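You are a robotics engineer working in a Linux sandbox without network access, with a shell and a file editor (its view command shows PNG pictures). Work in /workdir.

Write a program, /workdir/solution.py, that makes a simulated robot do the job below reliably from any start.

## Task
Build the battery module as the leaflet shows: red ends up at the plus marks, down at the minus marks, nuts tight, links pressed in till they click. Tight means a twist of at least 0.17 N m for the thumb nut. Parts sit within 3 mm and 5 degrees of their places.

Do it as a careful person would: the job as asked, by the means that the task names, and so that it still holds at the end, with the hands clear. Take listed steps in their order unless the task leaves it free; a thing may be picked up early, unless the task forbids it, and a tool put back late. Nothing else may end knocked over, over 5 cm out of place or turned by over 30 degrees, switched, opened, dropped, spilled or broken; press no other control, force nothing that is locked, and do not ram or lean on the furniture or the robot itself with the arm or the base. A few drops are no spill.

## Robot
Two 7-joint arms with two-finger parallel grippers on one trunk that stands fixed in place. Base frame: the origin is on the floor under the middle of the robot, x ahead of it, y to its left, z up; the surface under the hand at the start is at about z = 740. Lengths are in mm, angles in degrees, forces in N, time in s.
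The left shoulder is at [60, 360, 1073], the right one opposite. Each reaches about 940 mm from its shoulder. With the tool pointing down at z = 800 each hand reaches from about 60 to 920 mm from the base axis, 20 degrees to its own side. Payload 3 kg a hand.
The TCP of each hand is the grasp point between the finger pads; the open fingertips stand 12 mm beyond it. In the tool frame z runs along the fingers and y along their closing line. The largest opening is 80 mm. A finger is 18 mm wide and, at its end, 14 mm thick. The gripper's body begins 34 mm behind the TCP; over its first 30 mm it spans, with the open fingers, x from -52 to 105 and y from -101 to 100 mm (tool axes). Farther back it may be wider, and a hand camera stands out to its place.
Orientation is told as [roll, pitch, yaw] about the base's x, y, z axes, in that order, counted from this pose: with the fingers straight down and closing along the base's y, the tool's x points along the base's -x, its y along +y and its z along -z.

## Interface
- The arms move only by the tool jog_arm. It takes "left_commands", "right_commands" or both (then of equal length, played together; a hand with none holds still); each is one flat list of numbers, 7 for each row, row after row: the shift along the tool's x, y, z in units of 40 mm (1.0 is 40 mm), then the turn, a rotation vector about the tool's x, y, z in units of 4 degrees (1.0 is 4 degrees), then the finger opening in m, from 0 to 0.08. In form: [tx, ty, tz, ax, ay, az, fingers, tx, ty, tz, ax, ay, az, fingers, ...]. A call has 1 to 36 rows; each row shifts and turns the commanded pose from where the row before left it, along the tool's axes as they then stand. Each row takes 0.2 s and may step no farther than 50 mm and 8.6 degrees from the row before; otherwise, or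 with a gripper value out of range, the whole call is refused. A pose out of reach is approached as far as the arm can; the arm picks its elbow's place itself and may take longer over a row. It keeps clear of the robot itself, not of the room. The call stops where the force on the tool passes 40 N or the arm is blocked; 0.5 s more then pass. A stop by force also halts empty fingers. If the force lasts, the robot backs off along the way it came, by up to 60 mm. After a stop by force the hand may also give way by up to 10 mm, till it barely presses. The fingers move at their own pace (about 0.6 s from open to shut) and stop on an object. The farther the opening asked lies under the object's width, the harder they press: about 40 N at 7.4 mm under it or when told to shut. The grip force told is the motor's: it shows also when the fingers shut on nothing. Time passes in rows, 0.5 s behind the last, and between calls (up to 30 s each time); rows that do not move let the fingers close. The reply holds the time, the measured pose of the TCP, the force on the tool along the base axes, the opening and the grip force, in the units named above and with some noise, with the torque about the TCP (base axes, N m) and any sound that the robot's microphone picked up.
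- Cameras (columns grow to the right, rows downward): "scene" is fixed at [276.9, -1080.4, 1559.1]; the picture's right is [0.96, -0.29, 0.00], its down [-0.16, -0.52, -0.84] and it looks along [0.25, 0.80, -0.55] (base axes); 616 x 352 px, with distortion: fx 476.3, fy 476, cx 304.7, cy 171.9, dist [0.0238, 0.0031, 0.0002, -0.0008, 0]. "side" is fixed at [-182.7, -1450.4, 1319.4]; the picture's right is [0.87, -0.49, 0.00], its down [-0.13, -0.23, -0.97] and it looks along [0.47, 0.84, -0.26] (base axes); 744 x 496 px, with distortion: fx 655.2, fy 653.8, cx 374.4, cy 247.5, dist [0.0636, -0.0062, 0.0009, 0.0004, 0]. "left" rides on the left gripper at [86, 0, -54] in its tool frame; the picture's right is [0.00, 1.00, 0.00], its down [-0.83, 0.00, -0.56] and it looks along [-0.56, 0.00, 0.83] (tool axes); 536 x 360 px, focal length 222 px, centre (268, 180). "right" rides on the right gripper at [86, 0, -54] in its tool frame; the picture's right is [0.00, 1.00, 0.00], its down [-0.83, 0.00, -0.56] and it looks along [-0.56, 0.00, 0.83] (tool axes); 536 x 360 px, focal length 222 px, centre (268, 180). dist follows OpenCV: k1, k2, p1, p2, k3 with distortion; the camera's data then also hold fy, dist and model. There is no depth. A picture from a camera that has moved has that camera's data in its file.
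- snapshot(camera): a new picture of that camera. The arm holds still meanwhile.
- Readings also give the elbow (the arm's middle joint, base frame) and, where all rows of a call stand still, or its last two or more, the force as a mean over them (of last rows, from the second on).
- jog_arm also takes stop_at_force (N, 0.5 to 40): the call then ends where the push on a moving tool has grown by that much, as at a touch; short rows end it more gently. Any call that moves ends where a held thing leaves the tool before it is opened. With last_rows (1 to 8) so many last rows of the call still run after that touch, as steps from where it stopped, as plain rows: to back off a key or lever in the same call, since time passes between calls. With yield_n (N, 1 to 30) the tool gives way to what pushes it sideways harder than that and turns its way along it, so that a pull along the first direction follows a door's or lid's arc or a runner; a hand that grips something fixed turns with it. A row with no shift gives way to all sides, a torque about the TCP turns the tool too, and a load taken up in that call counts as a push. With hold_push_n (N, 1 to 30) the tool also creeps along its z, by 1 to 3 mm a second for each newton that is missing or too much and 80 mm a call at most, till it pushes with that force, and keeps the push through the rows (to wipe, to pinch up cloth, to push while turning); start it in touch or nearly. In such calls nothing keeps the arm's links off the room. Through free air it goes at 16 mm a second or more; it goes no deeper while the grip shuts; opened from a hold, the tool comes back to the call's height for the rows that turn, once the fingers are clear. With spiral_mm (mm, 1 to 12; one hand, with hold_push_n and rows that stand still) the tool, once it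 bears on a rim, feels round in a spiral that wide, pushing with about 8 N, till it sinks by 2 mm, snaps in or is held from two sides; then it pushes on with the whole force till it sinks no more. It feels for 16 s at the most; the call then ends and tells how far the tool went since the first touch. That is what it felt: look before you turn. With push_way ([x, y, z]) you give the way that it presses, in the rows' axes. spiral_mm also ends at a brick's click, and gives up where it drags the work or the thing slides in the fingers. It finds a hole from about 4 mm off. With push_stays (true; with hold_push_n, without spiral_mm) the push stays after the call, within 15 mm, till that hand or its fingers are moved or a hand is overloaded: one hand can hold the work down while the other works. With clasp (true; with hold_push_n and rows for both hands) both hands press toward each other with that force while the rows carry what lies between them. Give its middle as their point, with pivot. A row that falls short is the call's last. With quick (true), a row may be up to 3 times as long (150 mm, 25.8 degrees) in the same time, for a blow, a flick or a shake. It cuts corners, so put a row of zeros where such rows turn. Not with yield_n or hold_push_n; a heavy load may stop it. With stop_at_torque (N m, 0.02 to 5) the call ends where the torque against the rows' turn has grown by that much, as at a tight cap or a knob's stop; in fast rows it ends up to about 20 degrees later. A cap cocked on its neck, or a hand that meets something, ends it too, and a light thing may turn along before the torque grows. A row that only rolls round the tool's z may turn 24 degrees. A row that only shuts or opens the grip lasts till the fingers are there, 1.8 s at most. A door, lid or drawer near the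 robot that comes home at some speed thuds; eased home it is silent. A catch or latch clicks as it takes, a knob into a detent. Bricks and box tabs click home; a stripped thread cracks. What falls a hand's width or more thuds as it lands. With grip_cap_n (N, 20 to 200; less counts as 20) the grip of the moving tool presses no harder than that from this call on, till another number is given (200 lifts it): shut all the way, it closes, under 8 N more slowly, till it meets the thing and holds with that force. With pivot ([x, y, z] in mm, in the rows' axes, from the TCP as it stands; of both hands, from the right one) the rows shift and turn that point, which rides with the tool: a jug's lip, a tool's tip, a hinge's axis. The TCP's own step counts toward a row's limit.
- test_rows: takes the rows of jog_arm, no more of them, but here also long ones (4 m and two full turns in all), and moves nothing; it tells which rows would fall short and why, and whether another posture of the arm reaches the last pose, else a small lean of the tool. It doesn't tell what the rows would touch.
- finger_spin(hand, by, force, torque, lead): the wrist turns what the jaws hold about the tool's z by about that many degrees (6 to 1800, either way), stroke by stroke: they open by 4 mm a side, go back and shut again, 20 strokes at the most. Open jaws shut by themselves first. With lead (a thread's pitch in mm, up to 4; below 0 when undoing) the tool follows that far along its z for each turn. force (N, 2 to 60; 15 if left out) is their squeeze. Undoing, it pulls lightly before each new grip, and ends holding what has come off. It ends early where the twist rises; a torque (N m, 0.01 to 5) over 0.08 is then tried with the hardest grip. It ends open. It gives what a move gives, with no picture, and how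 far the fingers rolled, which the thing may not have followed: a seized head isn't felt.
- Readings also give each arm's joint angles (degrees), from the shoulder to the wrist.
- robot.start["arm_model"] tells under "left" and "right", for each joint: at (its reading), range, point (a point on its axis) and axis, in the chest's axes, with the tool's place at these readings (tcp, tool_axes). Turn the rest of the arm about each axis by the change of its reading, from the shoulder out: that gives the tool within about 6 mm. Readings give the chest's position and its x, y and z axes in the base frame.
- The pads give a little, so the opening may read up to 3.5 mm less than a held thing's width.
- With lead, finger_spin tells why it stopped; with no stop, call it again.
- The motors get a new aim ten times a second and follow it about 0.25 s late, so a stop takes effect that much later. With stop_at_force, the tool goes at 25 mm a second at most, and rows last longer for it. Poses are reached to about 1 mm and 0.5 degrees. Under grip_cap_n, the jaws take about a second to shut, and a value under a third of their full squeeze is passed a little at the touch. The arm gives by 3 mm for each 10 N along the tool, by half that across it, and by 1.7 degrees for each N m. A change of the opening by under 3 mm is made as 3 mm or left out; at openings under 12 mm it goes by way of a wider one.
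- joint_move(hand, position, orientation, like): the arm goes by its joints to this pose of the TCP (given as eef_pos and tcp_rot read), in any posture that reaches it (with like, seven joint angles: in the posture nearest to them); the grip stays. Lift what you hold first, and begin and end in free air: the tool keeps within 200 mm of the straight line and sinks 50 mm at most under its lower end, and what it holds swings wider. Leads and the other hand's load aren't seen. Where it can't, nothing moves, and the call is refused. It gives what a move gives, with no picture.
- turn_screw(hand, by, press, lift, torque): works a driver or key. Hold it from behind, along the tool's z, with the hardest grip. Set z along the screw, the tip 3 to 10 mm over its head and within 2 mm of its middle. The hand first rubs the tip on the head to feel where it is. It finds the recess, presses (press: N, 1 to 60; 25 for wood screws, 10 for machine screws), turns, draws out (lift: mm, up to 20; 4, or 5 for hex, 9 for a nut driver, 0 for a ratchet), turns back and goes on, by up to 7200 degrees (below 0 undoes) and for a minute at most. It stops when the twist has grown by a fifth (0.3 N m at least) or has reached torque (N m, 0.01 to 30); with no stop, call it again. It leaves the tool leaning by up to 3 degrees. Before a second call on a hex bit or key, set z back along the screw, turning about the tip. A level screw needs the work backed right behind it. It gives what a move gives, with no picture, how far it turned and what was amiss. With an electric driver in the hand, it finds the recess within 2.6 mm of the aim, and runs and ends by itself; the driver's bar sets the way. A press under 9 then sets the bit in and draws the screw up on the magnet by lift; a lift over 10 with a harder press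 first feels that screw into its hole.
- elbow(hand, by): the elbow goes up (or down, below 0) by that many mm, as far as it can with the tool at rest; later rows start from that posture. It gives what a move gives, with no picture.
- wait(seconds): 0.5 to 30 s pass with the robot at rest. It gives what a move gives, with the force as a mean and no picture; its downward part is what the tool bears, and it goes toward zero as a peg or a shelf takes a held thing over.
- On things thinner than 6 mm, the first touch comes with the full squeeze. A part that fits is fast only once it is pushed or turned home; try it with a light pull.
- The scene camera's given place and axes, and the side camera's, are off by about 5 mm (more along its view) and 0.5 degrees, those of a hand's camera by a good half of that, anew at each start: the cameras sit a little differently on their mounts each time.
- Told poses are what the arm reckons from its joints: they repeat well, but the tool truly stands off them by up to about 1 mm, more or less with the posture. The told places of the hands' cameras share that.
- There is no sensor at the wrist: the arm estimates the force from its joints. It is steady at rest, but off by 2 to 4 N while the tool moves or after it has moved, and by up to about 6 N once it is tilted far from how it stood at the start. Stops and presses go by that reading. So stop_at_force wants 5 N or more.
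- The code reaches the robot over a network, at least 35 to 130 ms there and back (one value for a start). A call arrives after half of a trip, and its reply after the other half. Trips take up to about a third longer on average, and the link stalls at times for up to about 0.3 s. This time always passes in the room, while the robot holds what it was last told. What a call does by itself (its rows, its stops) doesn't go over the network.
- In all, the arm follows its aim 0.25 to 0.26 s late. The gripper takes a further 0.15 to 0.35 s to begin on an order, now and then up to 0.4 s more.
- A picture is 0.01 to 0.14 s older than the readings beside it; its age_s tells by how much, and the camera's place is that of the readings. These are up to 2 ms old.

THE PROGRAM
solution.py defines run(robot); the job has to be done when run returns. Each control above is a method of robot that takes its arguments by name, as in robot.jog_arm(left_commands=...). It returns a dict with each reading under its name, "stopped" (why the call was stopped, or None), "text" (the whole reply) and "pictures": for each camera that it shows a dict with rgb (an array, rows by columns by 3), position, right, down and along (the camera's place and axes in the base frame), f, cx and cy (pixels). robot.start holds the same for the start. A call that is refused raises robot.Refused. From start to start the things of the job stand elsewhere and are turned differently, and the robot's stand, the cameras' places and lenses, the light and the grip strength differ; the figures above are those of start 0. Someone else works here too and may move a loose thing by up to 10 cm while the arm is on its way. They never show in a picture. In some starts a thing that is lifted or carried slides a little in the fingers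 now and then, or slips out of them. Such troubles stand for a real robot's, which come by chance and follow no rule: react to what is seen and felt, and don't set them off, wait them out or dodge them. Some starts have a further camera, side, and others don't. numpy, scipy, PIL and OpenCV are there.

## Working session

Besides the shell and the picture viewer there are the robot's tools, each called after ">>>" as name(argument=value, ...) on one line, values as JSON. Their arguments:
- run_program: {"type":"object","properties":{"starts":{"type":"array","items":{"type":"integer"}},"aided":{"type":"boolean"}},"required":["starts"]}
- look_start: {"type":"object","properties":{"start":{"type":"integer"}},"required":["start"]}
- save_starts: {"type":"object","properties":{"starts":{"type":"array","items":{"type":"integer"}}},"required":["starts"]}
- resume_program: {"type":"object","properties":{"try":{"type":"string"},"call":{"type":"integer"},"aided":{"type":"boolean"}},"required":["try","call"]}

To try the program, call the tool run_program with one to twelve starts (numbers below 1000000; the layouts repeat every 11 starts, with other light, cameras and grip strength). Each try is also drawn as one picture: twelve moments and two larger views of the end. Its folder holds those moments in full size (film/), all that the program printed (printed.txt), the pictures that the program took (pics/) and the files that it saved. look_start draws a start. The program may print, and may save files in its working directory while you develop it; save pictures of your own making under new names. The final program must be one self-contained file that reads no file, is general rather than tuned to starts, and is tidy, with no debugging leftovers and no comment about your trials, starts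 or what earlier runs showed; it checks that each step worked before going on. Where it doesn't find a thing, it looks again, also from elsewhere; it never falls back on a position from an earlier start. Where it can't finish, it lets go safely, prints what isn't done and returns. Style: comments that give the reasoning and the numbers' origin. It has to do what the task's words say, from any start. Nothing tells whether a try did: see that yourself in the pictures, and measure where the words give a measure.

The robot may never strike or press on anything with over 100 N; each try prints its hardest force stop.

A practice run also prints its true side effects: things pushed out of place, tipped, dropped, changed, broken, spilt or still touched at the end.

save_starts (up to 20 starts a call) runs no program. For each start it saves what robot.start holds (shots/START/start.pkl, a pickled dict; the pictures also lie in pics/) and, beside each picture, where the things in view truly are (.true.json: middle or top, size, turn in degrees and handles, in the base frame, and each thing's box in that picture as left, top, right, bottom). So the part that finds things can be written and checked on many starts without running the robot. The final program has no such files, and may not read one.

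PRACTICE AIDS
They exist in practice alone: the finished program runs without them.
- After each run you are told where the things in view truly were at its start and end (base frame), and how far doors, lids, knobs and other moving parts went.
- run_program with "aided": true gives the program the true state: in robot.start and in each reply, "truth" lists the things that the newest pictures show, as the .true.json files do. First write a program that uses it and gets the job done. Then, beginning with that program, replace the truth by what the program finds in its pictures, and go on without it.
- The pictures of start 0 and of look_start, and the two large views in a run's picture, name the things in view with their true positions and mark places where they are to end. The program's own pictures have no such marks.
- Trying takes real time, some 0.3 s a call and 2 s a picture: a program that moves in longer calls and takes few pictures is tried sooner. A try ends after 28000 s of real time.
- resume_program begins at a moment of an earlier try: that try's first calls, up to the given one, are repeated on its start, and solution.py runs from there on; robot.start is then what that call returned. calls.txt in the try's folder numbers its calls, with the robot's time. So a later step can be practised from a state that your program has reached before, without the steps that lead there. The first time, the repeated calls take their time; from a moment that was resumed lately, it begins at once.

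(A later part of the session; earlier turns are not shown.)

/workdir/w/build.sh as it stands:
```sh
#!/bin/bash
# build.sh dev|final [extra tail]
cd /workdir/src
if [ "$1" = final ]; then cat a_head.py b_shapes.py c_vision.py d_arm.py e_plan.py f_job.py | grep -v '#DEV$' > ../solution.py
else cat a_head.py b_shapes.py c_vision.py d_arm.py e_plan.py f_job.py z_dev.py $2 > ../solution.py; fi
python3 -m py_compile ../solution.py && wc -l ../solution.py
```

```bash
cd /workdir && cat src/e_plan.py src/z_dev.py
```

```text
# ---------------------------------------------------------------- planning

def face(across, along, spacing):
    """Points on a face that the pads press on."""
    return np.array([[x, 0, z] for x in np.arange(-across, across + 0.1, spacing) for z in np.arange(*along, spacing)])


# The ways to take each part: a pose in the part whose y is the closing line, the width,
# and, in that pose, the best places of the TCP (x, z) and the face that is pressed.
# A link is taken by its handle's sides, by its ends or, lying, between handle and peg.
GRIPS = {
    CELL: [(pose(axes=turn(90 * EZ)), 21, [(0, z) for z in (-29, -10, 10, 29)], face(0, (-35, 35), 1))],
    NUT: [(pose(axes=turn(90 * EZ)), 24.3, [(0, 8)], face(0, (-2.5, 8.3), 0.8))],
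    FRAME: [(pose(), 36, [(x, 0) for x in (0, -30, 30, -60, 60, -100, 100)], face(111, (-6, 7), 3))],
    LINK: [(pose(), 13.2, [(0, 4)], face(18, (-2, 10), 3)),
           (pose(axes=turn(90 * EZ)), 39.4, [(0, 4)], face(6, (-2, 10.5), 2.4)),
           *((pose([x, 0, -0.5], turn(way * EX)), 22, [(0, 0)], face(3, (-3, 4), 2))
             for x in both(13) for way in both(90))],
}
# The least room that each of hand_boxes needs; the wrist's shape is known only roughly.
MARGINS = np.array([1.5] * 6 + [3] * 5 + [5] * 2)
RELEASE = 9  # the fingers open by this much to let go
FINGERTIPS = np.array([[x, 0, 12] for x in both(9)])
SIDE_VIEW = np.array([[x, 0, z] for xs, _, zs in hand_boxes(0) for x in xs for z in zs])


def squared(axes):
    """The axes without a tilt of up to 5 degrees: the pads square a part as they shut."""
    up = axes[2]
    return axes @ turn(swing(up.round(), up)) if abs(up).max() > 0.996 else axes


def twins(shape, frame):
    """The poses in which a part looks the same; a round one gets its x level first."""
    axes = frame[:3, :3]
    if shape in (CELL, NUT):
        level = unit(np.cross(EZ if abs(axes[2, 2]) < 0.99 else EY, axes[:, 2]))
        axes = np.transpose([level, np.cross(axes[:, 2], level), axes[:, 2]])
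    spins = np.arange(0, 360, 15 if shape in (CELL, NUT) else 180)
    return pose(frame[:3, 3], squared(axes) @ turn(spins[:, None] * EZ))


def room(arm, tool, opening, cloud, load=None):
    """How far the hand, with the corners of its load, stays clear of the points and the table,
    beyond its margins. More than 30 mm is not told apart."""
    boxes, margins = hand_boxes(opening), MARGINS
    if load is not None:
        boxes, margins = np.r_[boxes, [np.c_[load.min(0), load.max(0)]]], np.r_[margins, 1.5]
    lowest = tool[2, 3] + (boxes * tool[2, :3, None]).min(2).sum(1)
    cloud, wrist = cloud[cloud[:, 2] > lowest.min() - 30], arm.wrist(tool)
    round_wrist = size(cloud - wrist).min(initial=wrist[2] - TABLE - 15) - 70  # a ball of about 65 mm radius
    local = (cloud - tool[:3, 3]) @ tool[:3, :3]
    local = local[np.all(abs(local[:, :2]) < 140, 1), None]
    gaps = np.linalg.norm(np.maximum(np.maximum(boxes[..., 0] - local, local - boxes[..., 1]), 0), axis=2)
    return min((gaps - margins).min(initial=30), round_wrist, 6 * (lowest.min() - TABLE - 1))


def shaft_room(arm, tool, opening, cloud):
    """The room on the way straight down to a tool pose."""
    least = np.inf
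    for height in (0, 12, 30, 60, 100):
        least = min(least, room(arm, raised(tool, height), opening, cloud))
        if least < 0:
            break
    return least


def grasps(shape, start, end, lean):
    """The grasps (tool poses in the part's frame) that keep the hand 2 mm off the table at
    both poses of the part, each with its width and cost. The TCP backs away from its best
    place as far as that needs, while enough of the face stays between the pads."""
    for grip, width, places, points in GRIPS[shape]:
        closing = grip[:3, 1]
        if abs(start[2, :3] @ closing) > 0.45 or abs(end[2, :3] @ closing) > 0.07:
            continue
        floors = [(frame[2, :3], frame[2, 3] - TABLE - 2, SIDE_VIEW) for frame in (start, end)]
        if shape is LINK and abs(closing[2]) < 0.5:  # the fingertips stay on the handle, above the wider plate
            floors.insert(0, (EZ, 2.2, FINGERTIPS))
        for x, z in places:
            tools = grip @ pose([x, 0, z], tool_axes(0, np.arange(-180, 180, 3.0)))
            for up, height, corners in floors:
                lack = np.maximum(-height - (carry(tools, corners) @ up).min(1), 0)
                tools[:, :3, 3] += lack[:, None] * (up - (up @ closing) * closing)
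            local = carry(np.linalg.inv(tools) @ grip, points)
            bite = np.sum((abs(local[..., 0]) < 8) & (abs(local[..., 2] - 3) < 7.5), 1)
            heights = tools[:, :3, 3] @ (start[2, :3] + end[2, :3])
            costs = 0.8 * np.maximum(12 - bite, 0) + (x / 25) ** 2 - 0.1 * heights * (shape is CELL)
            leans = [angle(tools[:, :3, 2], -frame[2, :3]) for frame in (start, end)]
            for k in np.flatnonzero((bite >= 4) & (leans[0] < 76) & (leans[1] < lean)):
                yield tools[k], width, costs[k]


def crowding(space):
    return 1.5 * max(6 - space, 0) if space > 0 else np.inf


class Targets:
    """Poses for a part that differ in place and yaw only, each with a cost.
    There the tool may lean by `lean` at most."""

    def __init__(self, poses, costs, lean=76):
        self.poses, self.costs, self.lean = poses, costs, lean

    def rough_costs(self, arm, grasp):
        return self.costs + arm.strain(self.poses @ grasp)

    def best(self, arm, grasp, width, cloud):
        """The cheapest pose at which this grasp has room to open, after its cost."""
        costs, best = self.rough_costs(arm, grasp), (np.inf, None)
        for k in np.argsort(costs):
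            if costs[k] < best[0]:
                space = shaft_room(arm, self.poses[k] @ grasp, width + RELEASE, cloud)
                best = min(best, (costs[k] + crowding(space), self.poses[k]), key=first)
        return best


class Move:
    """One arm takes a part with the tool at `pick` and brings it to the pose `target`.
    With a width of 0 the part is not taken, but dragged. With a skew, the fingers come down
    askew to a lying part, and turn it by that many degrees as they shut."""

    def __init__(self, arm, pick, grasp, width, target=None, skew=0):
        self.arm, self.pick, self.grasp, self.width, self.target = arm, pick, grasp, width, target
        self.skew, self.opening, self.seats = skew, 80, False

    def way(self):
        place = self.target @ self.grasp
        lifted = [raised(self.pick, 90), raised(place, 50)] if self.width else []
        return [raised(self.pick, 60), self.pick, *lifted, place]

    def follow(self, part, cloud):
        """Shift the pick along with the part's renewed pose. Returns whether that was
        a small change which leaves the hand its room."""
        change, self.pick = min(((size(offset(tool, self.pick)), tool)
                                 for tool in twins(part.shape, skewed(part, self.skew)) @ self.grasp), key=first)
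        around = np.vstack([cloud, part.cloud()]) if self.width else cloud
        return change < 12 and shaft_room(self.arm, self.pick, self.opening, around) > 0


def skewed(part, skew):
    return nudged(part.pose, [0, 0, 0, 0, 0, skew])


def rough_moves(arms, part, targets, skew):
    """All moves within the arms' reach, each after the least that it can cost."""
    kinds = {}
    for start in twins(part.shape, skewed(part, skew)):
        kind = tuple(start[2, :3].round(1) + 0.0)  # twins with the same side up share their grasps
        if kind not in kinds:
            kinds[kind] = [(grasp, width, cost, [targets.rough_costs(arm, grasp).min() for arm in arms])
                           for grasp, width, cost in grasps(part.shape, start, targets.poses[0], targets.lean)]
        for k, arm in enumerate(arms) if kinds[kind] else ():
            picks = start @ np.array([grasp for grasp, *_ in kinds[kind]])
            turning = np.linalg.norm(rotvec(picks[:, :3, :3] @ arm.aim[:3, :3].T), axis=1)
            idle = np.linalg.norm(arm.aim[:3, 3] - arm.home[:3, 3]) < 20
            for pick, strain, (grasp, width, cost, ends) in zip(picks, arm.strain(picks) + 0.015 * turning, kinds[kind]):
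                if np.isfinite(strain + ends[k]):
                    yield cost + strain + 2 * idle + ends[k], Move(arm, pick, grasp, width, skew=skew)


def best_move(arms, part, targets, cloud, possible, skew=0):
    """The cheapest move that has room at both ends and passes the test `possible`.
    Room is costly to work out, so that is done only while a move may yet be the best."""
    if skew and cKDTree(cloud).query(carry(skewed(part, skew), part.shape.cloud))[0].min() < 1:
        return None
    queue, ready, ends = sorted(rough_moves(arms, part, targets, skew), key=first, reverse=True), [], {}
    around = np.vstack([cloud, part.cloud()])
    while queue or ready:
        if ready and (not queue or ready[-1][0] <= queue[-1][0]):
            move = ready.pop()[1]
            if possible(move):
                return move
            for others in (queue, ready):  # its near neighbours would fail alike
                others[:] = [pair for pair in others if pair[1].arm is not move.arm
                             or np.linalg.norm(rotvec(pair[1].pick[:3, :3] @ move.pick[:3, :3].T)) > 16]
            continue
        cost, move = queue.pop()
        openings = move.width + 0.55 * abs(skew) + np.array([16, 10])  # askew, it spans that much more
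        space, move.opening = max((shaft_room(move.arm, move.pick, opening, around), opening) for opening in openings)
        if space > 0:
            key = move.arm, move.grasp.tobytes()
            if key not in ends:
                ends[key] = targets.best(move.arm, move.grasp, move.width, cloud)
            end_cost, move.target = ends[key]
            if move.target is not None:
                cost += crowding(space) + end_cost - targets.rough_costs(move.arm, move.grasp).min()
                ready = sorted(ready + [(cost, move)], key=first, reverse=True)
    return None


def drags(arms, part, cloud):
    """Moves that slide a flat part over the table under one fingertip of the open hand, the
    shortest first. The part runs straight when it is pressed at its middle or its leading end."""
    points, length = part.cloud(), unit(part.pose[:3, 2 if part.shape is CELL else 0] * [1, 1, 0])
    top = points[:, 2].max()
    low = cKDTree(cloud[(cloud[:, 2] > TABLE + 1) & (cloud[:, 2] < top + 5), :2])
    clear = min(6, low.query(points[:, :2])[0].min() - 1)
    yaws, pitches, fingers = np.reshape(np.meshgrid(range(0, 360, 15), range(-30, 46, 6), both(46)), (3, -1))
    axes = tool_axes(yaws, pitches)
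    tips = np.einsum("nij,jn->ni", axes, [-9 * np.sign(pitches), fingers, np.full(len(axes), 12)])  # the lowest edge
    presses = []
    for arm, end in itertools.product(arms, (0, -1, 1)):
        tools = pose([*(part.place + 0.55 * end * part.shape.lever * length)[:2], top] - tips, axes)
        presses += [(strain + crowding(room(arm, tool, 80, cloud)), arm, end, tool)
                    for strain, tool in zip(arm.strain(tools), tools) if strain < np.inf]
    presses = sorted((press for press in presses if press[0] < np.inf), key=first)[:100]
    for far, way in itertools.product((30, 50, 80, 120, 180), range(0, 360, 180 if part.shape is CELL else 30)):
        shift = far * turn(way * EZ) @ length
        steps = np.linspace(0, 1, far // 10 + 1)[:, None] * shift
        if on_table(part.place + shift, 100) and low.query((points + steps[:, None])[..., :2])[0].min() > clear:
            for _, arm, end, tool in presses:
                if (not end or end * length @ shift > 0.8 * far) and arm.strain(pose(shift) @ tool) < np.inf and all(
                        shaft_room(arm, pose(step) @ tool, 80, cloud) > 0 for step in [*steps[::-2], steps[0]]):
                    start = twins(part.shape, part.pose)[0]
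                    yield Move(arm, tool, np.linalg.inv(start) @ tool, 0, pose(shift) @ start)
                    break


def route(arm, end, opening, cloud):
    """The lowest free way to a tool pose: straight up, across, straight down. Where the
    leaflet is in the way of that, the hand draws back toward the robot to turn."""
    load = carry(np.linalg.inv(arm.grasp), arm.part.shape.corners) if arm.part else None
    for limit in (np.inf, 620, 500):
        for height in np.arange(TABLE + 60, 1060, 20):
            way = list(raised(np.array([arm.aim, end]), np.maximum(height - np.r_[arm.aim[2, 3], end[2, 3]], 0)))
            way[1:1] = [nudged(p, [min(limit - p[0, 3], 0), 0, 0, 0, 0, 0]) for p in way if limit < np.inf]
            poses = [p for a, b in zip(way, way[1:]) for p in arm.between(a, b, 20, 10)]
            if all(room(arm, p, opening, cloud, load) > 14 for p in way[:1] + poses[::-1]):
                way = [arm.aim] + way + [end]
                return [b for a, b in zip(way, way[1:]) if not np.allclose(a, b)] or [end]
    raise Trouble("no free way for the hand")


# ======== DEV
import pickle, time, traceback
np.set_printoptions(precision=2, suppress=True, linewidth=200)
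_LOG = open('log.txt', 'w'); _N = [0]; _JOB = [None]; _CLOCK = [0]
def log(*a): print('%6.1f' % _CLOCK[0], *a, file=_LOG, flush=True)
def DBG(*a): log('     cand', *a)
def _ypr(T):
    return '%s tilt %.1f yaw %.1f' % (T[:3, 3].round(1), angle(T[:3, 2], EZ), np.degrees(np.arctan2(T[1, 0], T[0, 0])))
def LOGGO(arm, miss, options):
    r = arm.reply; _CLOCK[0] = r['clock']
    heard = [l for l in r['text'].split('\n') if 'heard' in l]
    if np.linalg.norm(miss[:3]) > 2.5 and not r['stopped'] and not options: log('    MISS', short(r), r[arm.side + '_joint angles'])
    log('    go', arm.side[0], arm.tool[:3, 3].round(1), np.round(r[arm.side + '_tcp_rot']), 'miss', miss.round(1), 'w %.1f' % arm.width, 'F', np.round(r[arm.side + '_ft_force']), 'j', [round(j) for j in arm.joints[4:]], options or '', (r['stopped'] or '')[:70], heard or '')
def _draw(v, things, name, sc=2, cols=((0, 255, 0), (255, 0, 255))):
    im = cv2.resize(np.ascontiguousarray(v.rgb[:, :, ::-1]).astype(np.uint8), None, fx=sc, fy=sc, interpolation=cv2.INTER_CUBIC)
    for t, col in things:
        eye = np.linalg.inv(t.pose) @ v.camera
        for p in t.shape.prisms:
            q = v.project(carry(t.pose, p.corners))
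            if q[:, 2].min() < 10 or p.facing * (eye[2, 3] - p.z[0]) < 0: continue
            h = cv2.convexHull(((q[:, :2] + .5) * sc - .5).astype(np.float32))
            cv2.polylines(im, [np.round(h * 16).astype(np.int32)], True, cols[col], 1, cv2.LINE_AA, 4)
    _N[0] += 1
    cv2.imwrite('v%03d_%s.jpg' % (_N[0], name), cv2.rotate(im, cv2.ROTATE_180), [1, 90])
    return _N[0]
def _keep(n, view, **more):
    a = view.arm
    pickle.dump(dict(pic=view.picture, side=a.side, mount=a.mount, bias=a.bias, width=view.opening, table=a.table_colour,
                     things=[(t.shape.name, t.pose) for t in _JOB[0].things()], **more), open('d%03d.pkl' % n, 'wb'))
def LOGSURVEY(job, views):
    for t in job.things(): log('  found', t.shape.name, _ypr(t.pose))
    for v in views: _keep(_draw(v, [(t, 0) for t in job.things()], 'survey', 1), v, kind='survey')
def LOGLOOK(tag, view, part, quality, frame):
    n = _draw(view, [(part, 1), (Thing(part.shape, frame), 0)], tag)
    _keep(n, view, kind=tag, shape=part.shape.name, before=part.pose, after=frame)
    log('  %s#%d' % (tag, n), part.shape.name, 'q %.2f' % quality, _ypr(frame), 'moved', (frame - part.pose)[:3, 3].round(1))
def LOGLOAD(view, part, share, expected, frame):
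    n = _draw(view, [(Thing(part.shape, expected), 1), (Thing(part.shape, frame), 0)], 'load')
    _keep(n, view, kind='load', shape=part.shape.name, before=expected, after=frame)
    R = view.tool[:3, :3]
    log('  load#%d' % n, part.shape.name, 'share %.2f' % share, 'shift(tool)', (R.T @ (frame - expected)[:3, 3]).round(2), 'turn', (R.T @ rotvec(frame[:3, :3] @ expected[:3, :3].T)).round(2))
def LOGFIT(tag, arm, goal, tool): log(' ', tag, goal.name, 'left %.1f' % goal.height(arm.load), (arm.tool - tool)[:2, 3], short(arm.reply)[:200] if tag == 'spiral' else '')
def TIGHT(job, arm, goal): pass
def PRESS(job, arm, goal): pass
def LOGMOVE(move, part, seat):
    a = move.arm; place = move.target @ move.grasp
    f = lambda T: '%s lean %.0f yaw %.0f' % (T[:3, 3].round(1), angle(T[:3, 2], -EZ), a.wrist_angles(T)[1])
    log('  move', a.side, part.shape.name, 'pick', f(move.pick), 'open', move.opening, '->', 'SEAT' if seat else 'table', f(place))
_View_init = View.__init__
def _vi(self, picture, arm): self.picture = picture; _View_init(self, picture, arm)
View.__init__ = _vi
_Job_init = Job.__init__
def _ji(self, robot): _JOB[0] = self; _Job_init(self, robot)
Job.__init__ = _ji
def _state(job):
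    f = lambda L: [(t.shape.name, t.pose) for t in L]
    return dict(arms=[(a.mount, a.bias, a.lead, a.table_colour, a.aim, a.opening, a.grasp) for a in job.arms], holder=job.holder and job.holder.pose,
                scenery=f(job.scenery), built=f(job.built), loose=f(job.loose), held=[a.part and a.part.shape.name for a in job.arms], goals=len(job.goals))
def _restore(job, st):
    SH = {s.name: s for s in (CELL, FRAME, NUT, LINK, RACK, LEAFLET)}
    f = lambda L: [Thing(SH[n], p) for n, p in L]
    for a, v, h in zip(job.arms, st['arms'], st.get('held', [None, None])):
        a.mount, a.bias, a.lead, a.table_colour, a.aim, a.opening, a.grasp = v
        if h: a.part = Thing(SH[h], a.tool @ np.linalg.inv(a.grasp))
    plus = np.array([0, 1, 0, 1, 0, 1], bool)
    job.holder = Thing(holder_shape(np.where(plus, 'red', 'white')), st['holder'])
    job.scenery, job.built, job.loose = f(st['scenery']), f(st['built']), f(st['loose'])
    job.list_goals(plus); job.goals = job.goals[len(job.built):]
_STATES = {}; _CALLS = [0]
def MARK():
    _STATES[_CALLS[0]] = _state(_JOB[0]); pickle.dump(_STATES, open('states.pkl', 'wb')); log('MARK call', _CALLS[0])
class _Proxy:
    def __init__(self, r): self._r = r; self.start = r.start; self.Refused = r.Refused
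    def __getattr__(self, name):
        def call(**k):
            _CALLS[0] += 1
            if _CALLS[0] > LIMIT: raise SystemExit
            r = getattr(self._r, name)(**k)
            if name not in ('jog_arm', 'snapshot', 'test_rows') or 'hold_push_n' in k or 'fell short' in r['text'] or 'short by' in r['text'] and name == 'jog_arm':
                _CLOCK[0] = r.get('clock', _CLOCK[0]); log('    TEXT', name, short(r))
            return r
        return call
def short(r): return ' | '.join(l for l in r['text'].split('\n') if not l.startswith(('left_', 'right_', 'chest', 'clock')))
LIMIT = 1500
RESUME = None
_run = run
def run(robot):
    t = time.time(); robot = _Proxy(robot)
    try:
        if RESUME:
            import base64
            _CALLS[0] = RESUME[0]
            job = Job(robot); _restore(job, pickle.loads(base64.b64decode(RESUME[1])))
            resumed(job)
        else: _run(robot)
    except SystemExit: log('EXIT')
    except Exception: log(traceback.format_exc()); print(traceback.format_exc()[-400:])
    MARK()
    log('wall %.0f cpu %.0f' % (time.time() - t, time.process_time()))
def resumed(job): job.work()
```

```bash
cd /workdir && sed -n 1,250p src/f_job.py
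```

```text
# ---------------------------------------------------------------- the job

# Where each hand camera looks from (x, y to its own side, z, yaw, pitch), well above the
# cells and short of the leaflet. The second set looks behind what hid a part from the first.
LOOKOUTS = [[(540, 330, 1000, 0, 10), (760, 330, 980, 0, 10), (660, 90, 980, 0, 10)],
            [(420, 150, 980, 0, 0), (640, 150, 930, -70, 0), (700, 260, 930, 60, 0), (620, 470, 980, 0, 10)]]
# How far the tool may lean while it seats a part. A nut is spun about the tool's axis.
SEATING_LEAN = {CELL: 31, FRAME: 22, NUT: 2, LINK: 22}
TWIST = 0.26  # N m asked of the wrist: half as much again as the 0.17 that counts as tight


class Goal:
    """A part's seat in the holder. Coming down, it first meets something `entry` mm higher."""

    def __init__(self, name, shape, frame, entry):
        self.name, self.shape, self.pose, self.entry = name, shape, frame, entry

    def height(self, frame):
        return frame[2, 3] - self.pose[2, 3]

    def seats(self):
        """The poses in which a part may have come to rest on its way in."""
        return raised(self.pose, np.arange(0, self.entry - 2, 3.5))

    def guides(self, frame):
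        """Whether a part with this pose has entered its seat, if not all the way."""
        level = raised(frame, -self.height(frame))
        return apart(self.shape, level, self.pose) < 5 and -4 < self.height(frame) < self.entry - 3


class Job:
    def __init__(self, robot):
        self.robot = robot
        self.arms = [Arm(robot, side) for side in ("left", "right")]
        self.holder, self.goals = None, []
        self.scenery, self.built, self.loose = [], [], []  # leaflet and racks; parts in place; the others

    def things(self, but=None):
        return [t for t in [self.holder] + self.scenery + self.built + self.loose if t and t is not but]

    def cloud(self, but=None):
        wall = self.holder.place + WALL if self.holder else WALL[:0]
        return np.vstack([wall] + [thing.cloud() for thing in self.things(but)])

    def park(self, but=None):
        for arm in self.arms:
            if arm is not but and size(arm.miss(arm.home)) > 20:
                arm.lift_elbow()
                arm.go(*route(arm, arm.home, arm.width, self.cloud()))
                arm.unwind()

    def travel(self, arm, end, opening=None):
        """Bring a hand to a pose through free air; the other one leaves the work first."""
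        self.park(but=arm)
        arm.lift_elbow()
        way = route(arm, end, max(arm.width, opening or 0), self.cloud())
        if len(way) > 1 and opening is not None:  # the fingers open only once they are up
            arm.reach(way.pop(0))
        arm.reach(*way, opening=opening, rest=1)
        if arm.contorted and angle(end[:3, 2], -EZ) > 40:
            raise Trouble("the wrist would hang too low")

    # ---- looking

    def pictures(self, lookouts):
        views = []
        for arm in sorted(self.arms, key=lambda a: a.aim[2, 3]):
            for x, y, z, yaw, pitch in lookouts:
                self.travel(arm, pose([x, y * arm.sign, z], tool_axes(yaw * arm.sign, pitch)), 80)
                views.append(arm.look())
        return views

    def learn_holder(self):
        """Find the holder and the leaflet, and calibrate both hands. Returns the pictures."""
        views = [View(self.robot.start["pictures"][arm.side], arm) for arm in self.arms]
        for lookouts in LOOKOUTS:
            views += self.pictures(lookouts)
            for arm in self.arms:
                arm.mount = mount_from_pads([view for view in views if view.arm is arm][:2])
            for view in views:
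                view.cover([])
            found = find(holder_shape(), views) + find(LEAFLET, views)
            if len(found) == 2 and plus_marks(views, found[0]).sum() == 3:
                break
        else:
            raise Trouble("the holder with its marks and the leaflet are not found")
        holder = self.holder = found[0]
        holder.pose[:3, :3] = squared(holder.pose[:3, :3])
        self.scenery = found[1:]
        plus = plus_marks(views, holder)
        holder.shape = holder_shape(np.where(plus, "red", "white"))
        seen = []
        for arm in self.arms[::-1]:
            close = []
            for yaw in (0, 75, -75):
                place = [*holder.place[:2] + [-25, 45 * arm.sign], TABLE + 145]
                self.travel(arm, pose(place, tool_axes(yaw * arm.sign)), 80)
                close.append(arm.look())
            own = [view for view in views if view.arm is arm]
            for view in own:
                view.cover([])
            seen.append((arm, close, calibrate(arm, own + close, holder)))
        middle = np.mean([frame for _, _, frame in seen], 0)
        holder.pose = pose([*middle[:2, 3], TABLE], Rotation.from_matrix(middle[:3, :3]).as_matrix())
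        for arm, close, frame in seen:
            arm.correct(holder.place - frame[:3, 3], close)
            log('calib', arm.side, arm.mount, arm.bias, arm.lead, holder.place)  #DEV
        self.list_goals(plus)
        return views + [close[0] for _, close, _ in seen]

    def list_goals(self, plus):
        """The leaflet's steps, in order. Heights are of each part's middle over the table."""
        def goal(name, shape, x, z, entry, axes=UPRIGHT):
            return Goal(name, shape, self.holder.pose @ pose([x, 0, z], axes), entry)

        self.goals = [goal(f"cell {6 - k}", CELL, SLOTS[k], 49, 17, UPRIGHT if plus[k] else INVERTED)
                      for k in sorted(range(6), key=lambda k: (not plus[k], -k))]
        self.goals.append(goal("top frame", FRAME, 0, 83.2, 32))
        self.goals += [goal(f"{side} thumb nut", NUT, x, 98.8, 17) for side, x in zip(("right", "left"), STUDS)]
        self.goals += [goal(f"link {k}-{k + 1}", LINK, x, 96.2, 6) for k, x in ((1, 52), (3, 0), (5, -52))]

    def search(self, views):
        """Find all that is not built in yet; returns whether every part is accounted for."""
        self.scenery = [thing for thing in self.scenery if thing.shape is LEAFLET]
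        self.loose = []
        for view in views:
            view.cover(self.things())
        for shape in (FRAME, RACK, CELL, RACK, LINK, NUT):  # racks and cells hide each other
            if shape is RACK:
                self.scenery += find(RACK, views, 3 - len(self.scenery))
            else:
                left = [goal for goal in self.goals if goal.shape is shape]
                self.loose += find(shape, views, len(left), left[0].seats() if self.goals[0] in left else ())
        LOGSURVEY(self, views)  #DEV
        return len(self.loose + self.built) == sum(PARTS.values())

    def survey(self, views=()):
        views = list(views)
        for lookouts in LOOKOUTS[bool(views):]:
            if views and self.search(views):
                return
            views += self.pictures(lookouts)
        self.search(views)

    def look_closely(self, arm, part):
        """Renew a part's pose from a picture; someone may have moved it meanwhile."""
        view = arm.look(self.things(part))
        quality, frame = renewed(part.shape, view, part.pose)
        LOGLOOK('close', view, part, quality, frame)  #DEV
        if quality < 0.55:
            found = find(part.shape, [view])
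            if not found:
                raise Trouble(f"the {part.shape.name} is not where it was")
            frame = found[0].pose
            LOGLOOK('refound', view, part, quality, frame)  #DEV
        part.pose = frame

    def look_at_load(self, arm):
        """Renew the grasp from a picture. The pads leave the part free to slide in their
        plane and to turn about their closing line, but no more. A link shows the camera
        only its end, which tells too little; its seat is found by feel."""
        if arm.part.shape is LINK:
            return
        view, part = arm.look(self.things()), arm.part
        expected = view.tool @ np.linalg.inv(arm.grasp)
        share, frame = refine(part.shape, [view], expected, [2, 0.2, 2, 0.3, 3, 0.3], (10, 6, 3, 2, 2), view.tool)
        LOGLOAD(view, part, share, expected, frame)  #DEV
        if share > 0.4 and np.abs(carry(frame - expected, part.shape.corners)).max() > 2.5:
            arm.grasp = np.linalg.inv(frame) @ view.tool

    # ---- planning

    def spots(self, part, goal, axes, height):
        """Targets on free table before the holder. Near is good, and so is a place from
        which an arm can go on to the goal."""
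        grid = self.holder.place + [[x, y, height] for x in range(-290, 0, 40) for y in range(-400, 401, 40)]
        free = cKDTree(self.cloud(part)[:, :2]).query(grid[:, :2])[0] - part.shape.lever
        onward = np.min([arm.strain(pose(grid, DOWN)) + arm.strain(pose(goal.pose[:3, 3], DOWN)).clip(max=30)
                         for arm in self.arms], 0)
        costs = (onward + 0.2 * np.maximum(60 - free, 0)
                 + 0.01 * sum(np.linalg.norm(grid - place, axis=1) for place in (part.place, goal.pose[:3, 3])))
        best = np.argsort(np.where(free > 15, costs, 1000 - free))[:24]
        yaws = turn(np.arange(0, 360, 30)[:, None] * EZ) @ squared(axes)
        return Targets(pose(grid[best, None], yaws).reshape(-1, 4, 4), np.repeat(costs[best], len(yaws)))

    def stages(self, part, frame):
        """Where a part with this pose may be brought, the most helpful first, each after its
        rank: the seat, then the table, by how far the part would still have to be turned over."""
        shape = part.shape
        goal = next(goal for goal in self.goals if goal.shape is shape)
        up = goal.pose[:3, 2]
        if goal is self.goals[0] and angle(frame[:3, 2], up) < 8:
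            seats = twins(shape, goal.pose)
            yield -1, Targets(seats, np.zeros(len(seats)), SEATING_LEAN[shape])
        if shape in (NUT, LINK) and goal.guides(frame):
            return  # it may be fast already, so it must not be pulled
        rests = {round(angle(axes[:, 2], up) / 90): (axes, height) for axes, height, _ in shape.rests}
        for rank, (axes, height) in sorted(rests.items(), key=first):
            if rank == 1 and shape in (NUT, LINK) and frame[2, 2] < -0.7:
                # So low over the table the hand cannot turn it a full quarter; it tips over the last 8 degrees.
                axes, height = turn(98 * EX), height + 1
            for spin in (0, 180) if rank == 1 else (0,):
                yield rank, self.spots(part, goal, axes @ turn(spin * EZ), height)

    def plan(self, part):
        """The next move for a part, if there is one. A stop on the table must open the way to
        a better stage; failing that, any stop will do, and failing that, a drag."""
        cloud = self.cloud(part)

        def in_reach(move):
            self.park(but=move.arm)
            return move.arm.reaches(move.way())

        def leads_on(move, rank=np.inf):
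            there = Thing(part.shape, settled(part.shape, move.target))
            better = list(itertools.takewhile(lambda stage: stage[0] < rank, self.stages(part, there.pose)))
            return not better or any(best_move(self.arms, there, targets, cloud, bool) for _, targets in better)

        fallback = None
        for rank, targets in self.stages(part, part.pose):
            for _ in range(8):
                move = best_move(self.arms, part, targets, cloud, in_reach)
                if not move:
                    break
                move.seats = rank < 0
                if move.seats or leads_on(move, rank):
                    return move
                fallback = fallback or move
                targets.costs[[apart(LINK, move.target, other) < 45 and angle(move.target[:3, 0], other[:3, 0]) < 40
                               for other in targets.poses]] = np.inf
        if fallback or part.cloud()[:, 2].max() > TABLE + 32:
            return fallback
        for skew, (rank, targets) in itertools.product((12, -12, 24, -24, 36, -36), self.stages(part, part.pose)):
            move = rank >= 0 and part.shape is not NUT and best_move(self.arms, part, targets, cloud, in_reach, skew)
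            if move:
                return move
        return next((move for move in drags(self.arms, part, cloud) if leads_on(move) and in_reach(move)), None)

    def choose(self, goal):
        """The part to move next, with its move. First come those that have strayed onto the
        holder, and, while the module is low, those that it would wall in against the leaflet.
        Then of the goal's kind the one that needs the least turning over and is nearest."""
        def local(points):
            return carry(np.linalg.inv(self.holder.pose), points)[..., :2]

        def behind(part):
            along, across = local(part.place[None])[0]
            return across < -40 and abs(along) < 200
```

```bash
cd /workdir && sed -n 250,480p src/f_job.py
```

```text
        def effort(part):
            turns = round(angle(part.pose[:3, 2], goal.pose[:3, 2]) / 90)
            fallen = part.shape is CELL and turns == 1  # every cell built in makes it harder to get at
            return not fallen, turns, not behind(part), size(part.place - goal.pose[:3, 3])

        strayed = [part for part in self.loose if np.all(abs(local(part.cloud())) < [111, 18], 1).any()]
        walled = [part for part in self.loose if goal.shape is CELL and part.shape is not CELL and behind(part)]
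        suited = sorted((part for part in self.loose if part.shape is goal.shape), key=effort)
        for part in strayed + walled + suited:
            move = self.plan(part)
            if move:
                return part, move
        raise Trouble(f"no {goal.shape.name} " + ("can be taken" if suited else "is found"))

    # ---- moving parts

    def approach(self, part, move):
        """Look at the part from just above the grasp. Returns the move, or the one that replaces
        it, once the part is seen to lie as that move expects."""
        for _ in range(5):
            LOGMOVE(move, part, move.seats)  #DEV
            self.travel(move.arm, raised(move.pick, 45), move.opening)
            self.look_closely(move.arm, part)
            if move.follow(part, self.cloud(part)):
                return move
            move = self.plan(part)
            if not move:
                break
        raise Trouble(f"no sure grasp is found for the {part.shape.name}")

    def drag(self, part, move):
        """The pads grip better than the table does, so a part that they press on follows them."""
        arm = move.arm
        arm.reach(raised(move.pick, 45), opening=move.opening)
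        arm.reach(raised(move.pick, 8), stop_at_force=10)
        arm.go(raised(move.pick, -3), stop_at_force=6, step=2)
        arm.push(8)
        start = arm.aim
        arm.push(8, pose(move.target[:3, 3] - part.place) @ start, step=8)
        part.pose = pose((arm.aim - start)[:3, 3] * [1, 1, 0]) @ part.pose
        arm.reach(raised(arm.aim, 45))

    def take(self, part, move):
        arm = move.arm
        arm.reach(raised(move.pick, 45), opening=move.opening)
        arm.reach(raised(move.pick, 20), stop_at_force=10)
        arm.reach(move.pick, stop_at_force=10, step=5)
        arm.go(opening=0, rest=2)
        if abs(arm.width - move.width) > 4.5:
            arm.go(opening=max(move.opening, arm.width + RELEASE), rest=3)
            raise Trouble(f"the fingers missed the {part.shape.name}")
        # Closing has drawn the part to the middle between the pads, and square with them.
        grasp = move.grasp @ np.linalg.inv(move.pick) @ arm.tool
        closing = move.grasp[:3, 1]
        arm.part, arm.grasp = part, pose(grasp[:3, 3] - ((grasp - move.grasp)[:3, 3] @ closing) * closing,
                                         turn(swing(grasp[:3, 1], closing)) @ grasp[:3, :3])
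        self.loose.remove(part)

    def let_go(self, arm, frame):
        """Open the fingers a little and rise, leaving the part at this pose."""
        part, arm.part = arm.part, None
        part.pose = frame
        self.loose.append(part)
        arm.go(opening=arm.width + RELEASE, rest=3)
        arm.reach(raised(arm.aim, 20), step=10)
        arm.reach(raised(arm.aim, 25), rest=1)
        return part

    def set_down(self, arm, target):
        self.travel(arm, raised(target @ arm.grasp, 40))
        self.look_at_load(arm)
        tool = target @ arm.grasp
        if not arm.go(raised(tool, 8), stop_at_force=10):
            arm.go(raised(tool, -1), stop_at_force=6, step=2)
        self.let_go(arm, settled(arm.part.shape, target))

    def fit_in(self, arm, goal, seat):
        """Lower the held part into its seat, feeling for the way in if it meets a rim."""
        arm.clicked = False
        if not goal.guides(arm.load):
            self.travel(arm, raised(seat @ arm.grasp, goal.entry + 14))
            self.look_at_load(arm)
            for height in (10, 6, 3):  # each step takes out half of what friction left over
                if arm.go(raised(seat @ arm.grasp, goal.entry + height), rest=1, stop_at_force=10):
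                    break
        arm.go(raised(arm.aim, -goal.height(arm.load) - 3), stop_at_force=8, step=3)
        LOGFIT('fit_in', arm, goal, seat @ arm.grasp)  #DEV
        if goal.height(arm.load) > (9 if goal.shape is NUT else 2.2):  # a nut's thread begins 7 mm up
            arm.push(10, spiral_mm=4)
            LOGFIT('spiral', arm, goal, seat @ arm.grasp)  #DEV
        if goal.height(arm.load) > goal.entry - 3 and goal.shape is not LINK:  # for a link, the click tells
            raise Trouble("the way in is not found")

    def tighten(self, arm, goal):
        """Spin the nut down its thread (1 mm pitch, some 6 turns) and twist it tight."""
        part, arm.part = arm.part, None
        part.pose = goal.pose
        self.loose.append(part)
        for spins in range(7):
            stopped = arm.call("finger_spin", hand=arm.side, by=750, force=25, torque=TWIST, lead=1.0)
            arm.aim, arm.opening = arm.tool, arm.width
            log('  spun', arm.tool[:3, 3], arm.wrist_angles(arm.tool)[1])  #DEV
            # The tool sinks faster than the nut; it must not come to rub on the frame.
            place = [*goal.pose[:2, 3], max(arm.aim[2, 3], goal.pose[2, 3] + 8.5)]
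            arm.reach(pose(place, tool_axes(arm.wrist_angles(arm.aim)[1])))
            if (stopped or spins >= 2) and self.twist(arm):
                break
        else:
            raise Trouble("the nut does not get tight")
        arm.reach(raised(arm.aim, 40))
        return part

    def twist(self, arm):
        """Turn the nut with the hardest grip; returns whether it withstood the twist three times.
        The wrist's estimate is off by up to 0.15 N m, so once is not proof; and weak pads
        slip at about this twist, so not every turn reaches it."""
        start, held = pose(arm.aim[:3, 3], tool_axes(arm.middle_yaw(arm.aim) + 30)), 0
        for _ in range(6):
            arm.reach(start)
            arm.go(opening=0, rest=2)
            stopped = arm.go(start @ pose(axes=turn(45 * EZ)), twist=3, stop_at_torque=TWIST + 0.05)
            held += bool(stopped)
            log('  twist', bool(stopped), '%.1f' % angle(arm.tool[:3, 0], start[:3, 0]), arm.reply[arm.side + '_finger_force'])  #DEV
            arm.go(opening=36, rest=2)
            if held == 3:
                return True
        return False

    def press(self, arm, goal):
        """Push the link ever harder until it clicks. Push fits take 30 N at most, so one that
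        stays silent under that, though it is down, has clicked before."""
        for force in (14, 21, 26, 30):
            if not arm.clicked:
                arm.push(force)
                log('  pushed', force, 'left %.2f' % goal.height(arm.load), arm.clicked)  #DEV
        arm.push(3)  # takes the aim back up, which the push has drawn far down
        if not arm.clicked and goal.height(arm.load) > 1.5:
            raise Trouble("the link does not click")
        self.let_go(arm, goal.pose)

    def check(self, arm, part, goal):
        """Make sure in a picture that the part has stayed in its seat, and is all the way down."""
        view = arm.look(self.things(part))
        quality, frame = max((judge(part.shape, [view], seat, SEATED) for seat in goal.seats()), key=first)
        LOGLOOK('check', view, Thing(part.shape, goal.pose), quality, frame)  #DEV
        miss = (frame - goal.pose)[:3, 3] * [1, 1, part.shape is not LINK]  # a link's click tells its height better
        if quality < 0.5 or size(miss) > 3.5:
            raise Trouble(f"the {part.shape.name} is not seen down in its seat")
        self.loose.remove(part)
        self.built.append(part)

    def fill(self, goal):
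        for _ in range(12):
            MARK()  #DEV
            if any(arm.contorted for arm in self.arms):
                self.park()
            part, move = self.choose(goal)
            move = self.approach(part, move)
            if not move.width:
                self.drag(part, move)
                continue
            self.take(part, move)
            arm = move.arm
            if not move.seats:
                self.set_down(arm, move.target)
                continue
            self.fit_in(arm, goal, move.target)
            MARK()  #DEV
            if goal.shape is NUT:
                self.tighten(arm, goal)
            elif goal.shape is LINK:
                self.press(arm, goal)
            else:
                self.let_go(arm, goal.pose)
            return self.check(arm, part, goal)
        raise Trouble("no part can be brought there")

    def withdraw(self):
        """Put down what a hand still holds, and take both hands out of the work."""
        for arm in self.arms:
            if arm.part:
                arm.reach(raised(arm.aim, 30))
                arm.part.pose = arm.load
                options = [targets for rank, targets in self.stages(arm.part, arm.load) if rank >= 0]
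                cost, target = min((targets.best(arm, arm.grasp, arm.width, self.cloud()) for targets in options), key=first)
                if target is None:  # no way of resting suits this grasp, so it is put down as it hangs
                    target = pose(options[0].poses[0, :3, 3], arm.load[:3, :3])
                    target = raised(target, TABLE - carry(target, arm.part.shape.corners)[:, 2].min())
                self.set_down(arm, target)
            elif arm.opening < arm.width - 2:  # shut on a part that stays where it is
                arm.go(opening=arm.width + RELEASE, rest=3)
        self.park()

    def work(self):
        """Go through the goals in order; after a trouble, look at everything anew."""
        troubles = 0
        while self.goals:
            try:
                if troubles:
                    self.withdraw()
                    self.survey()
                self.fill(self.goals[0])
                self.goals.pop(0)
                troubles = 0
                for arm in self.arms:
                    arm.mishaps.clear()
            except Trouble as trouble:
                print(f"{self.goals[0].name}: {trouble}")
                log('TROUBLE', trouble)  #DEV
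                for arm in self.arms:
                    arm.mishaps.append(arm.aim)
                troubles += 1
                if troubles > 5:
                    raise Trouble("six tries have failed")


def run(robot):
    job = Job(robot)
    try:
        job.survey(job.learn_holder())
        job.work()
        print("The battery module is built.")
    except Trouble as trouble:
        print(f"Giving up: {trouble}. Not done:", ", ".join(goal.name for goal in job.goals) or "everything")
    for _ in range(2):
        try:
            return job.withdraw()
        except Trouble as trouble:
            print("The hands are not clear:", trouble)
```

```bash
cd /workdir && export OMP_NUM_THREADS=1 OPENBLAS_NUM_THREADS=1 && w/build.sh dev && cat w/reg.py && cat w/dry.py && ls runs | tail -20
```

```text
1773 ../solution.py
import sys,time,pickle,glob
sys.path.insert(0,'/workdir/w'); from rec import truth
from show import montage
exec(''.join(open('/workdir/src/'+f).read() for f in ('a_head.py','b_shapes.py','c_vision.py','d_arm.py','e_plan.py','f_job.py')))
np.set_printoptions(precision=1,suppress=True,linewidth=170)
L=[]
DBG=lambda *a:L.append(a)
log=LOGSURVEY=lambda *a:0
class A: pass
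SH={s.name:s for s in (CELL,FRAME,NUT,LINK,RACK,LEAFLET,holder_shape(np.where([0,1,0,1,0,1],'red','white')))}
def view(run,n):
    d=pickle.load(open(f'/workdir/runs/{run}/d{n:03d}.pkl','rb'))
    a=A(); a.width=d['width']; a.mount=d['mount']; a.bias=d['bias']; a.table_colour=d['table']; a.told=np.eye(4); a.side=d['side']
    v=View(d['pic'],a); v.d=d; v.things=[Thing(SH[n],p) for n,p in d['things']]
    return v
def surveys(run):
    """lists of picture numbers that belong to one search"""
    out=[];last=None
    for f in sorted(glob.glob(f'/workdir/runs/{run}/v*_survey.jpg')):
        n=int(f.split('/')[-1][1:4]); d=pickle.load(open(f'/workdir/runs/{run}/d{n:03d}.pkl','rb'))
        key=pickle.dumps(d['things'])
        if key!=last: out.append([])
        out[-1].append(n); last=key
    return out
def draw(v,things,sc=1):
    im=cv2.resize(np.ascontiguousarray(v.rgb[:,:,::-1]).astype(np.uint8),None,fx=sc,fy=sc,interpolation=cv2.INTER_CUBIC)
    for t in things:
        eye=np.linalg.inv(t.pose)@v.camera
        for p in t.shape.prisms:
            q=v.project(carry(t.pose,p.corners))
            if q[:,2].min()<10 or p.facing*(eye[2,3]-p.z[0])<0: continue
            h=cv2.convexHull(((q[:,:2]+.5)*sc-.5).astype(np.float32))
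            cv2.polylines(im,[np.round(h*16).astype(np.int32)],True,(0,255,0),1,cv2.LINE_AA,4)
    return cv2.rotate(im,cv2.ROTATE_180)
def job_of(v,built=0):
    job=Job.__new__(Job); T=v.things
    job.holder=T[0]; job.scenery=[t for t in T if t.shape is LEAFLET]; job.loose=[]
    job.list_goals(np.array([0,1,0,1,0,1],bool))
    job.built=[Thing(g.shape,g.pose) for g in job.goals[:built]]; job.goals=job.goals[built:]
    return job
def first_search(run,s):
    V=[view(run,n) for n in surveys(run)[0]]
    job=job_of(V[0]); t=time.time(); L.clear(); ok=job.search(V)
    txt=''
    for sh in (FRAME,RACK,CELL,LINK,NUT):
        f=[x for x in job.things() if x.shape is sh]; T=[x for x in truth(s) if sh.name.split()[-1] in x['name'].split()[-1]]
        txt+=f' | {sh.name.split()[-1]} {len(f)}'
        for th in f if T else ():
            x=min(T,key=lambda x:np.linalg.norm(x['centre']-th.place)); e=np.linalg.norm(x['centre']-th.place); dt=angle(th.pose[:3,2],EZ)-x['tilt']
            if e>3 or abs(dt)>8: txt+=f' [{e:.0f}mm t{dt:.0f} at {th.place.round()}]'
        txt+=' q'+','.join('%.2f'%l[1] for l in L if l[0]==sh.name and len(l)>3)[:60].replace('0.','.')
    print(run,ok,'%.0fs'%(time.time()-t),txt,flush=True)
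    return V,job
if __name__=='__main__':
    for a in sys.argv[1:]:
        V,job=first_search(a,int(a.split('start')[1])%11)
    montage([draw(v,job.things()) for v in V],4)
import sys,time,pickle
sys.path.insert(0,'/workdir/w'); from rec import truth
exec(''.join(open('/workdir/src/'+f).read() for f in ('a_head.py','b_shapes.py','c_vision.py','d_arm.py','e_plan.py','f_job.py')))
np.set_printoptions(precision=1,suppress=True,linewidth=170)
log=print if len(sys.argv)<3 else lambda *a:0
class R:
    Refused=ValueError
    start={k:v for h,s in(('left',1),('right',-1)) for k,v in {h+'_eef_pos':[400,430*s,1050],h+'_tcp_rot':[0,0,0],h+'_gripper_width':80,h+'_joint angles':[0]*7,'text':''}.items()}
    def test_rows(s,**k): return {'text':'every row is in reach'}
SH={s.name:s for s in (CELL,FRAME,NUT,LINK,RACK,LEAFLET,holder_shape())}
def load(s):
    job=Job(R())
    T=[Thing(SH[n],p) for n,p in pickle.load(open(f'/workdir/w/things{s}.pkl','rb'))]
    job.holder=T[0]; job.scenery=[t for t in T if t.shape in(LEAFLET,RACK)]; job.loose=[t for t in T if t.shape in PARTS]
    for t in job.loose:
        if t.shape is NUT: t.pose=pose([*t.place[:2],748.3])
        if t.shape is LINK:
            x=min([x for x in truth(s) if 'link' in x['name']],key=lambda x:np.linalg.norm(x['centre']-t.place))
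            if abs(x['tilt']-angle(t.pose[:3,2],EZ))>20: t.pose=pose([*x['centre'][:2],747.6],turn(x['yaw']*EZ)@turn(93*EX))
    job.park=lambda but=None:0
    job.list_goals(np.array([0,1,0,1,0,1],bool))
    return job
def dry(job,verbose=True):
    for goal in list(job.goals):
        job.goals=job.goals[job.goals.index(goal):]
        for _ in range(7):
            t=time.time()
            try: part,move=job.choose(goal); seat=move.seats
            except Trouble as e: print('   !!',goal.name,e); break
            t1=time.time()-t
            a=move.arm; place=move.target@move.grasp
            for o in job.arms:
                if o is not a: o.aim=o.home
            try:
                w1=route(a,raised(move.pick,45),move.opening,job.cloud()); a.aim=move.pick; a.part,a.grasp=part,move.grasp
                w2=route(a,raised(place,40),move.width,job.cloud(part))
            except Trouble as e: print('   !! route'); w1=w2=[place]
            a.aim=raised(place,45); a.part=None
            f=lambda T:'%s l%.0f%s y%.0f'%(T[:3,3].round(),angle(T[:3,2],-EZ),'v' if T[2,0]<-0.01 else '^' if T[2,0]>0.01 else '',a.wrist_angles(T)[1])
            if verbose: print(f'{goal.name[-10:]:10s}',a.side[0],f(move.pick),'o%.0f'%(move.opening-move.width),'->','SEAT' if seat else ('tab' if move.width else 'DRAG')+' '+part.shape.name,f(place),'z%.0f/%d'%(max(p[2,3] for p in w2),len(w2)),'%.1f+%.1fs'%(t1,time.time()-t-t1))
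            part.pose=move.target
            if seat: job.loose.remove(part); job.built.append(part); break
if __name__=='__main__':
  for s in map(int,sys.argv[1:]):
    print('== start',s); dry(load(s))
017_start4
017_start5
017_start6
017_start7
017_start8
017_start9
018_start11
018_start12
018_start13
018_start14
018_start15
018_start16
018_start17
018_start18
018_start19
018_start20
018_start21
019_start17
020_start17
021_start17
```

```bash
cd /workdir && export OMP_NUM_THREADS=1 OPENBLAS_NUM_THREADS=1 && (python3 w/reg.py 018_start1{1,2,3,4,5,6,7,8,9} 018_start2{0,1} > w/reg.out 2>&1 &) ; python3 w/dry.py 0 1 2 3 4 5 6 7 8 9 10 > w/dry.out 2>&1; grep -c . w/dry.out; grep '!!' w/dry.out; cat w/reg.out
```

```text
203
018_start11 True 16s  | frame 1 q.91 | rack 2 q.71,.71 | cell 6 q.76,.82,.77,.79,.75,.79 | link 3 q.80,.79,.79 | nut 2 q.86,.82
018_start12 True 16s  | frame 1 q.93 | rack 2 q.76,.67,.44,.69 | cell 6 q.82,.81,.82,.78,.79,.81 | link 3 q.85,.80,.75 | nut 2 q.85,.84
018_start13 True 19s  | frame 1 q.86 | rack 2 q.72,.62,.40,.40,.37,.45,.64,.41,.36,.19,.22,.37, | cell 6 q.78,.81,.81,.76,.73,.74 | link 3 q.76,.80,.82 | nut 2 q.81,.83
018_start14 True 17s  | frame 1 q.92 | rack 2 q.73,.73 | cell 6 q.89,.85,.85,.82,.81,.79 | link 3 q.79,.78,.79 | nut 2 q.85,.87
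018_start15 True 18s  | frame 1 q.86 | rack 2 q.74,.68,.41,.39,.68,.29,.37,.45,.40,.38,.29,.39 | cell 6 q.83,.83,.76,.76,.74,.72 | link 3 q.85,.77,.84 | nut 2 q.89,.86
018_start16 True 19s  | frame 1 q.94 | rack 2 q.72,.62,.43,.41,.43,.63,.43,.40,.63,.41,.39 | cell 6 q.87,.85,.81,.81,.84,.79 | link 3 q.81,.77,.54,.79 | nut 2 q.86,.84
018_start17 True 18s  | frame 1 q.88 | rack 2 q.66,.70,.43,.35,.41,.43,.34,.36,.31,.66,.36,.30, | cell 6 q.85,.80,.76,.78,.76,.83 | link 3 q.85,.84,.86 | nut 2 q.87,.84
```

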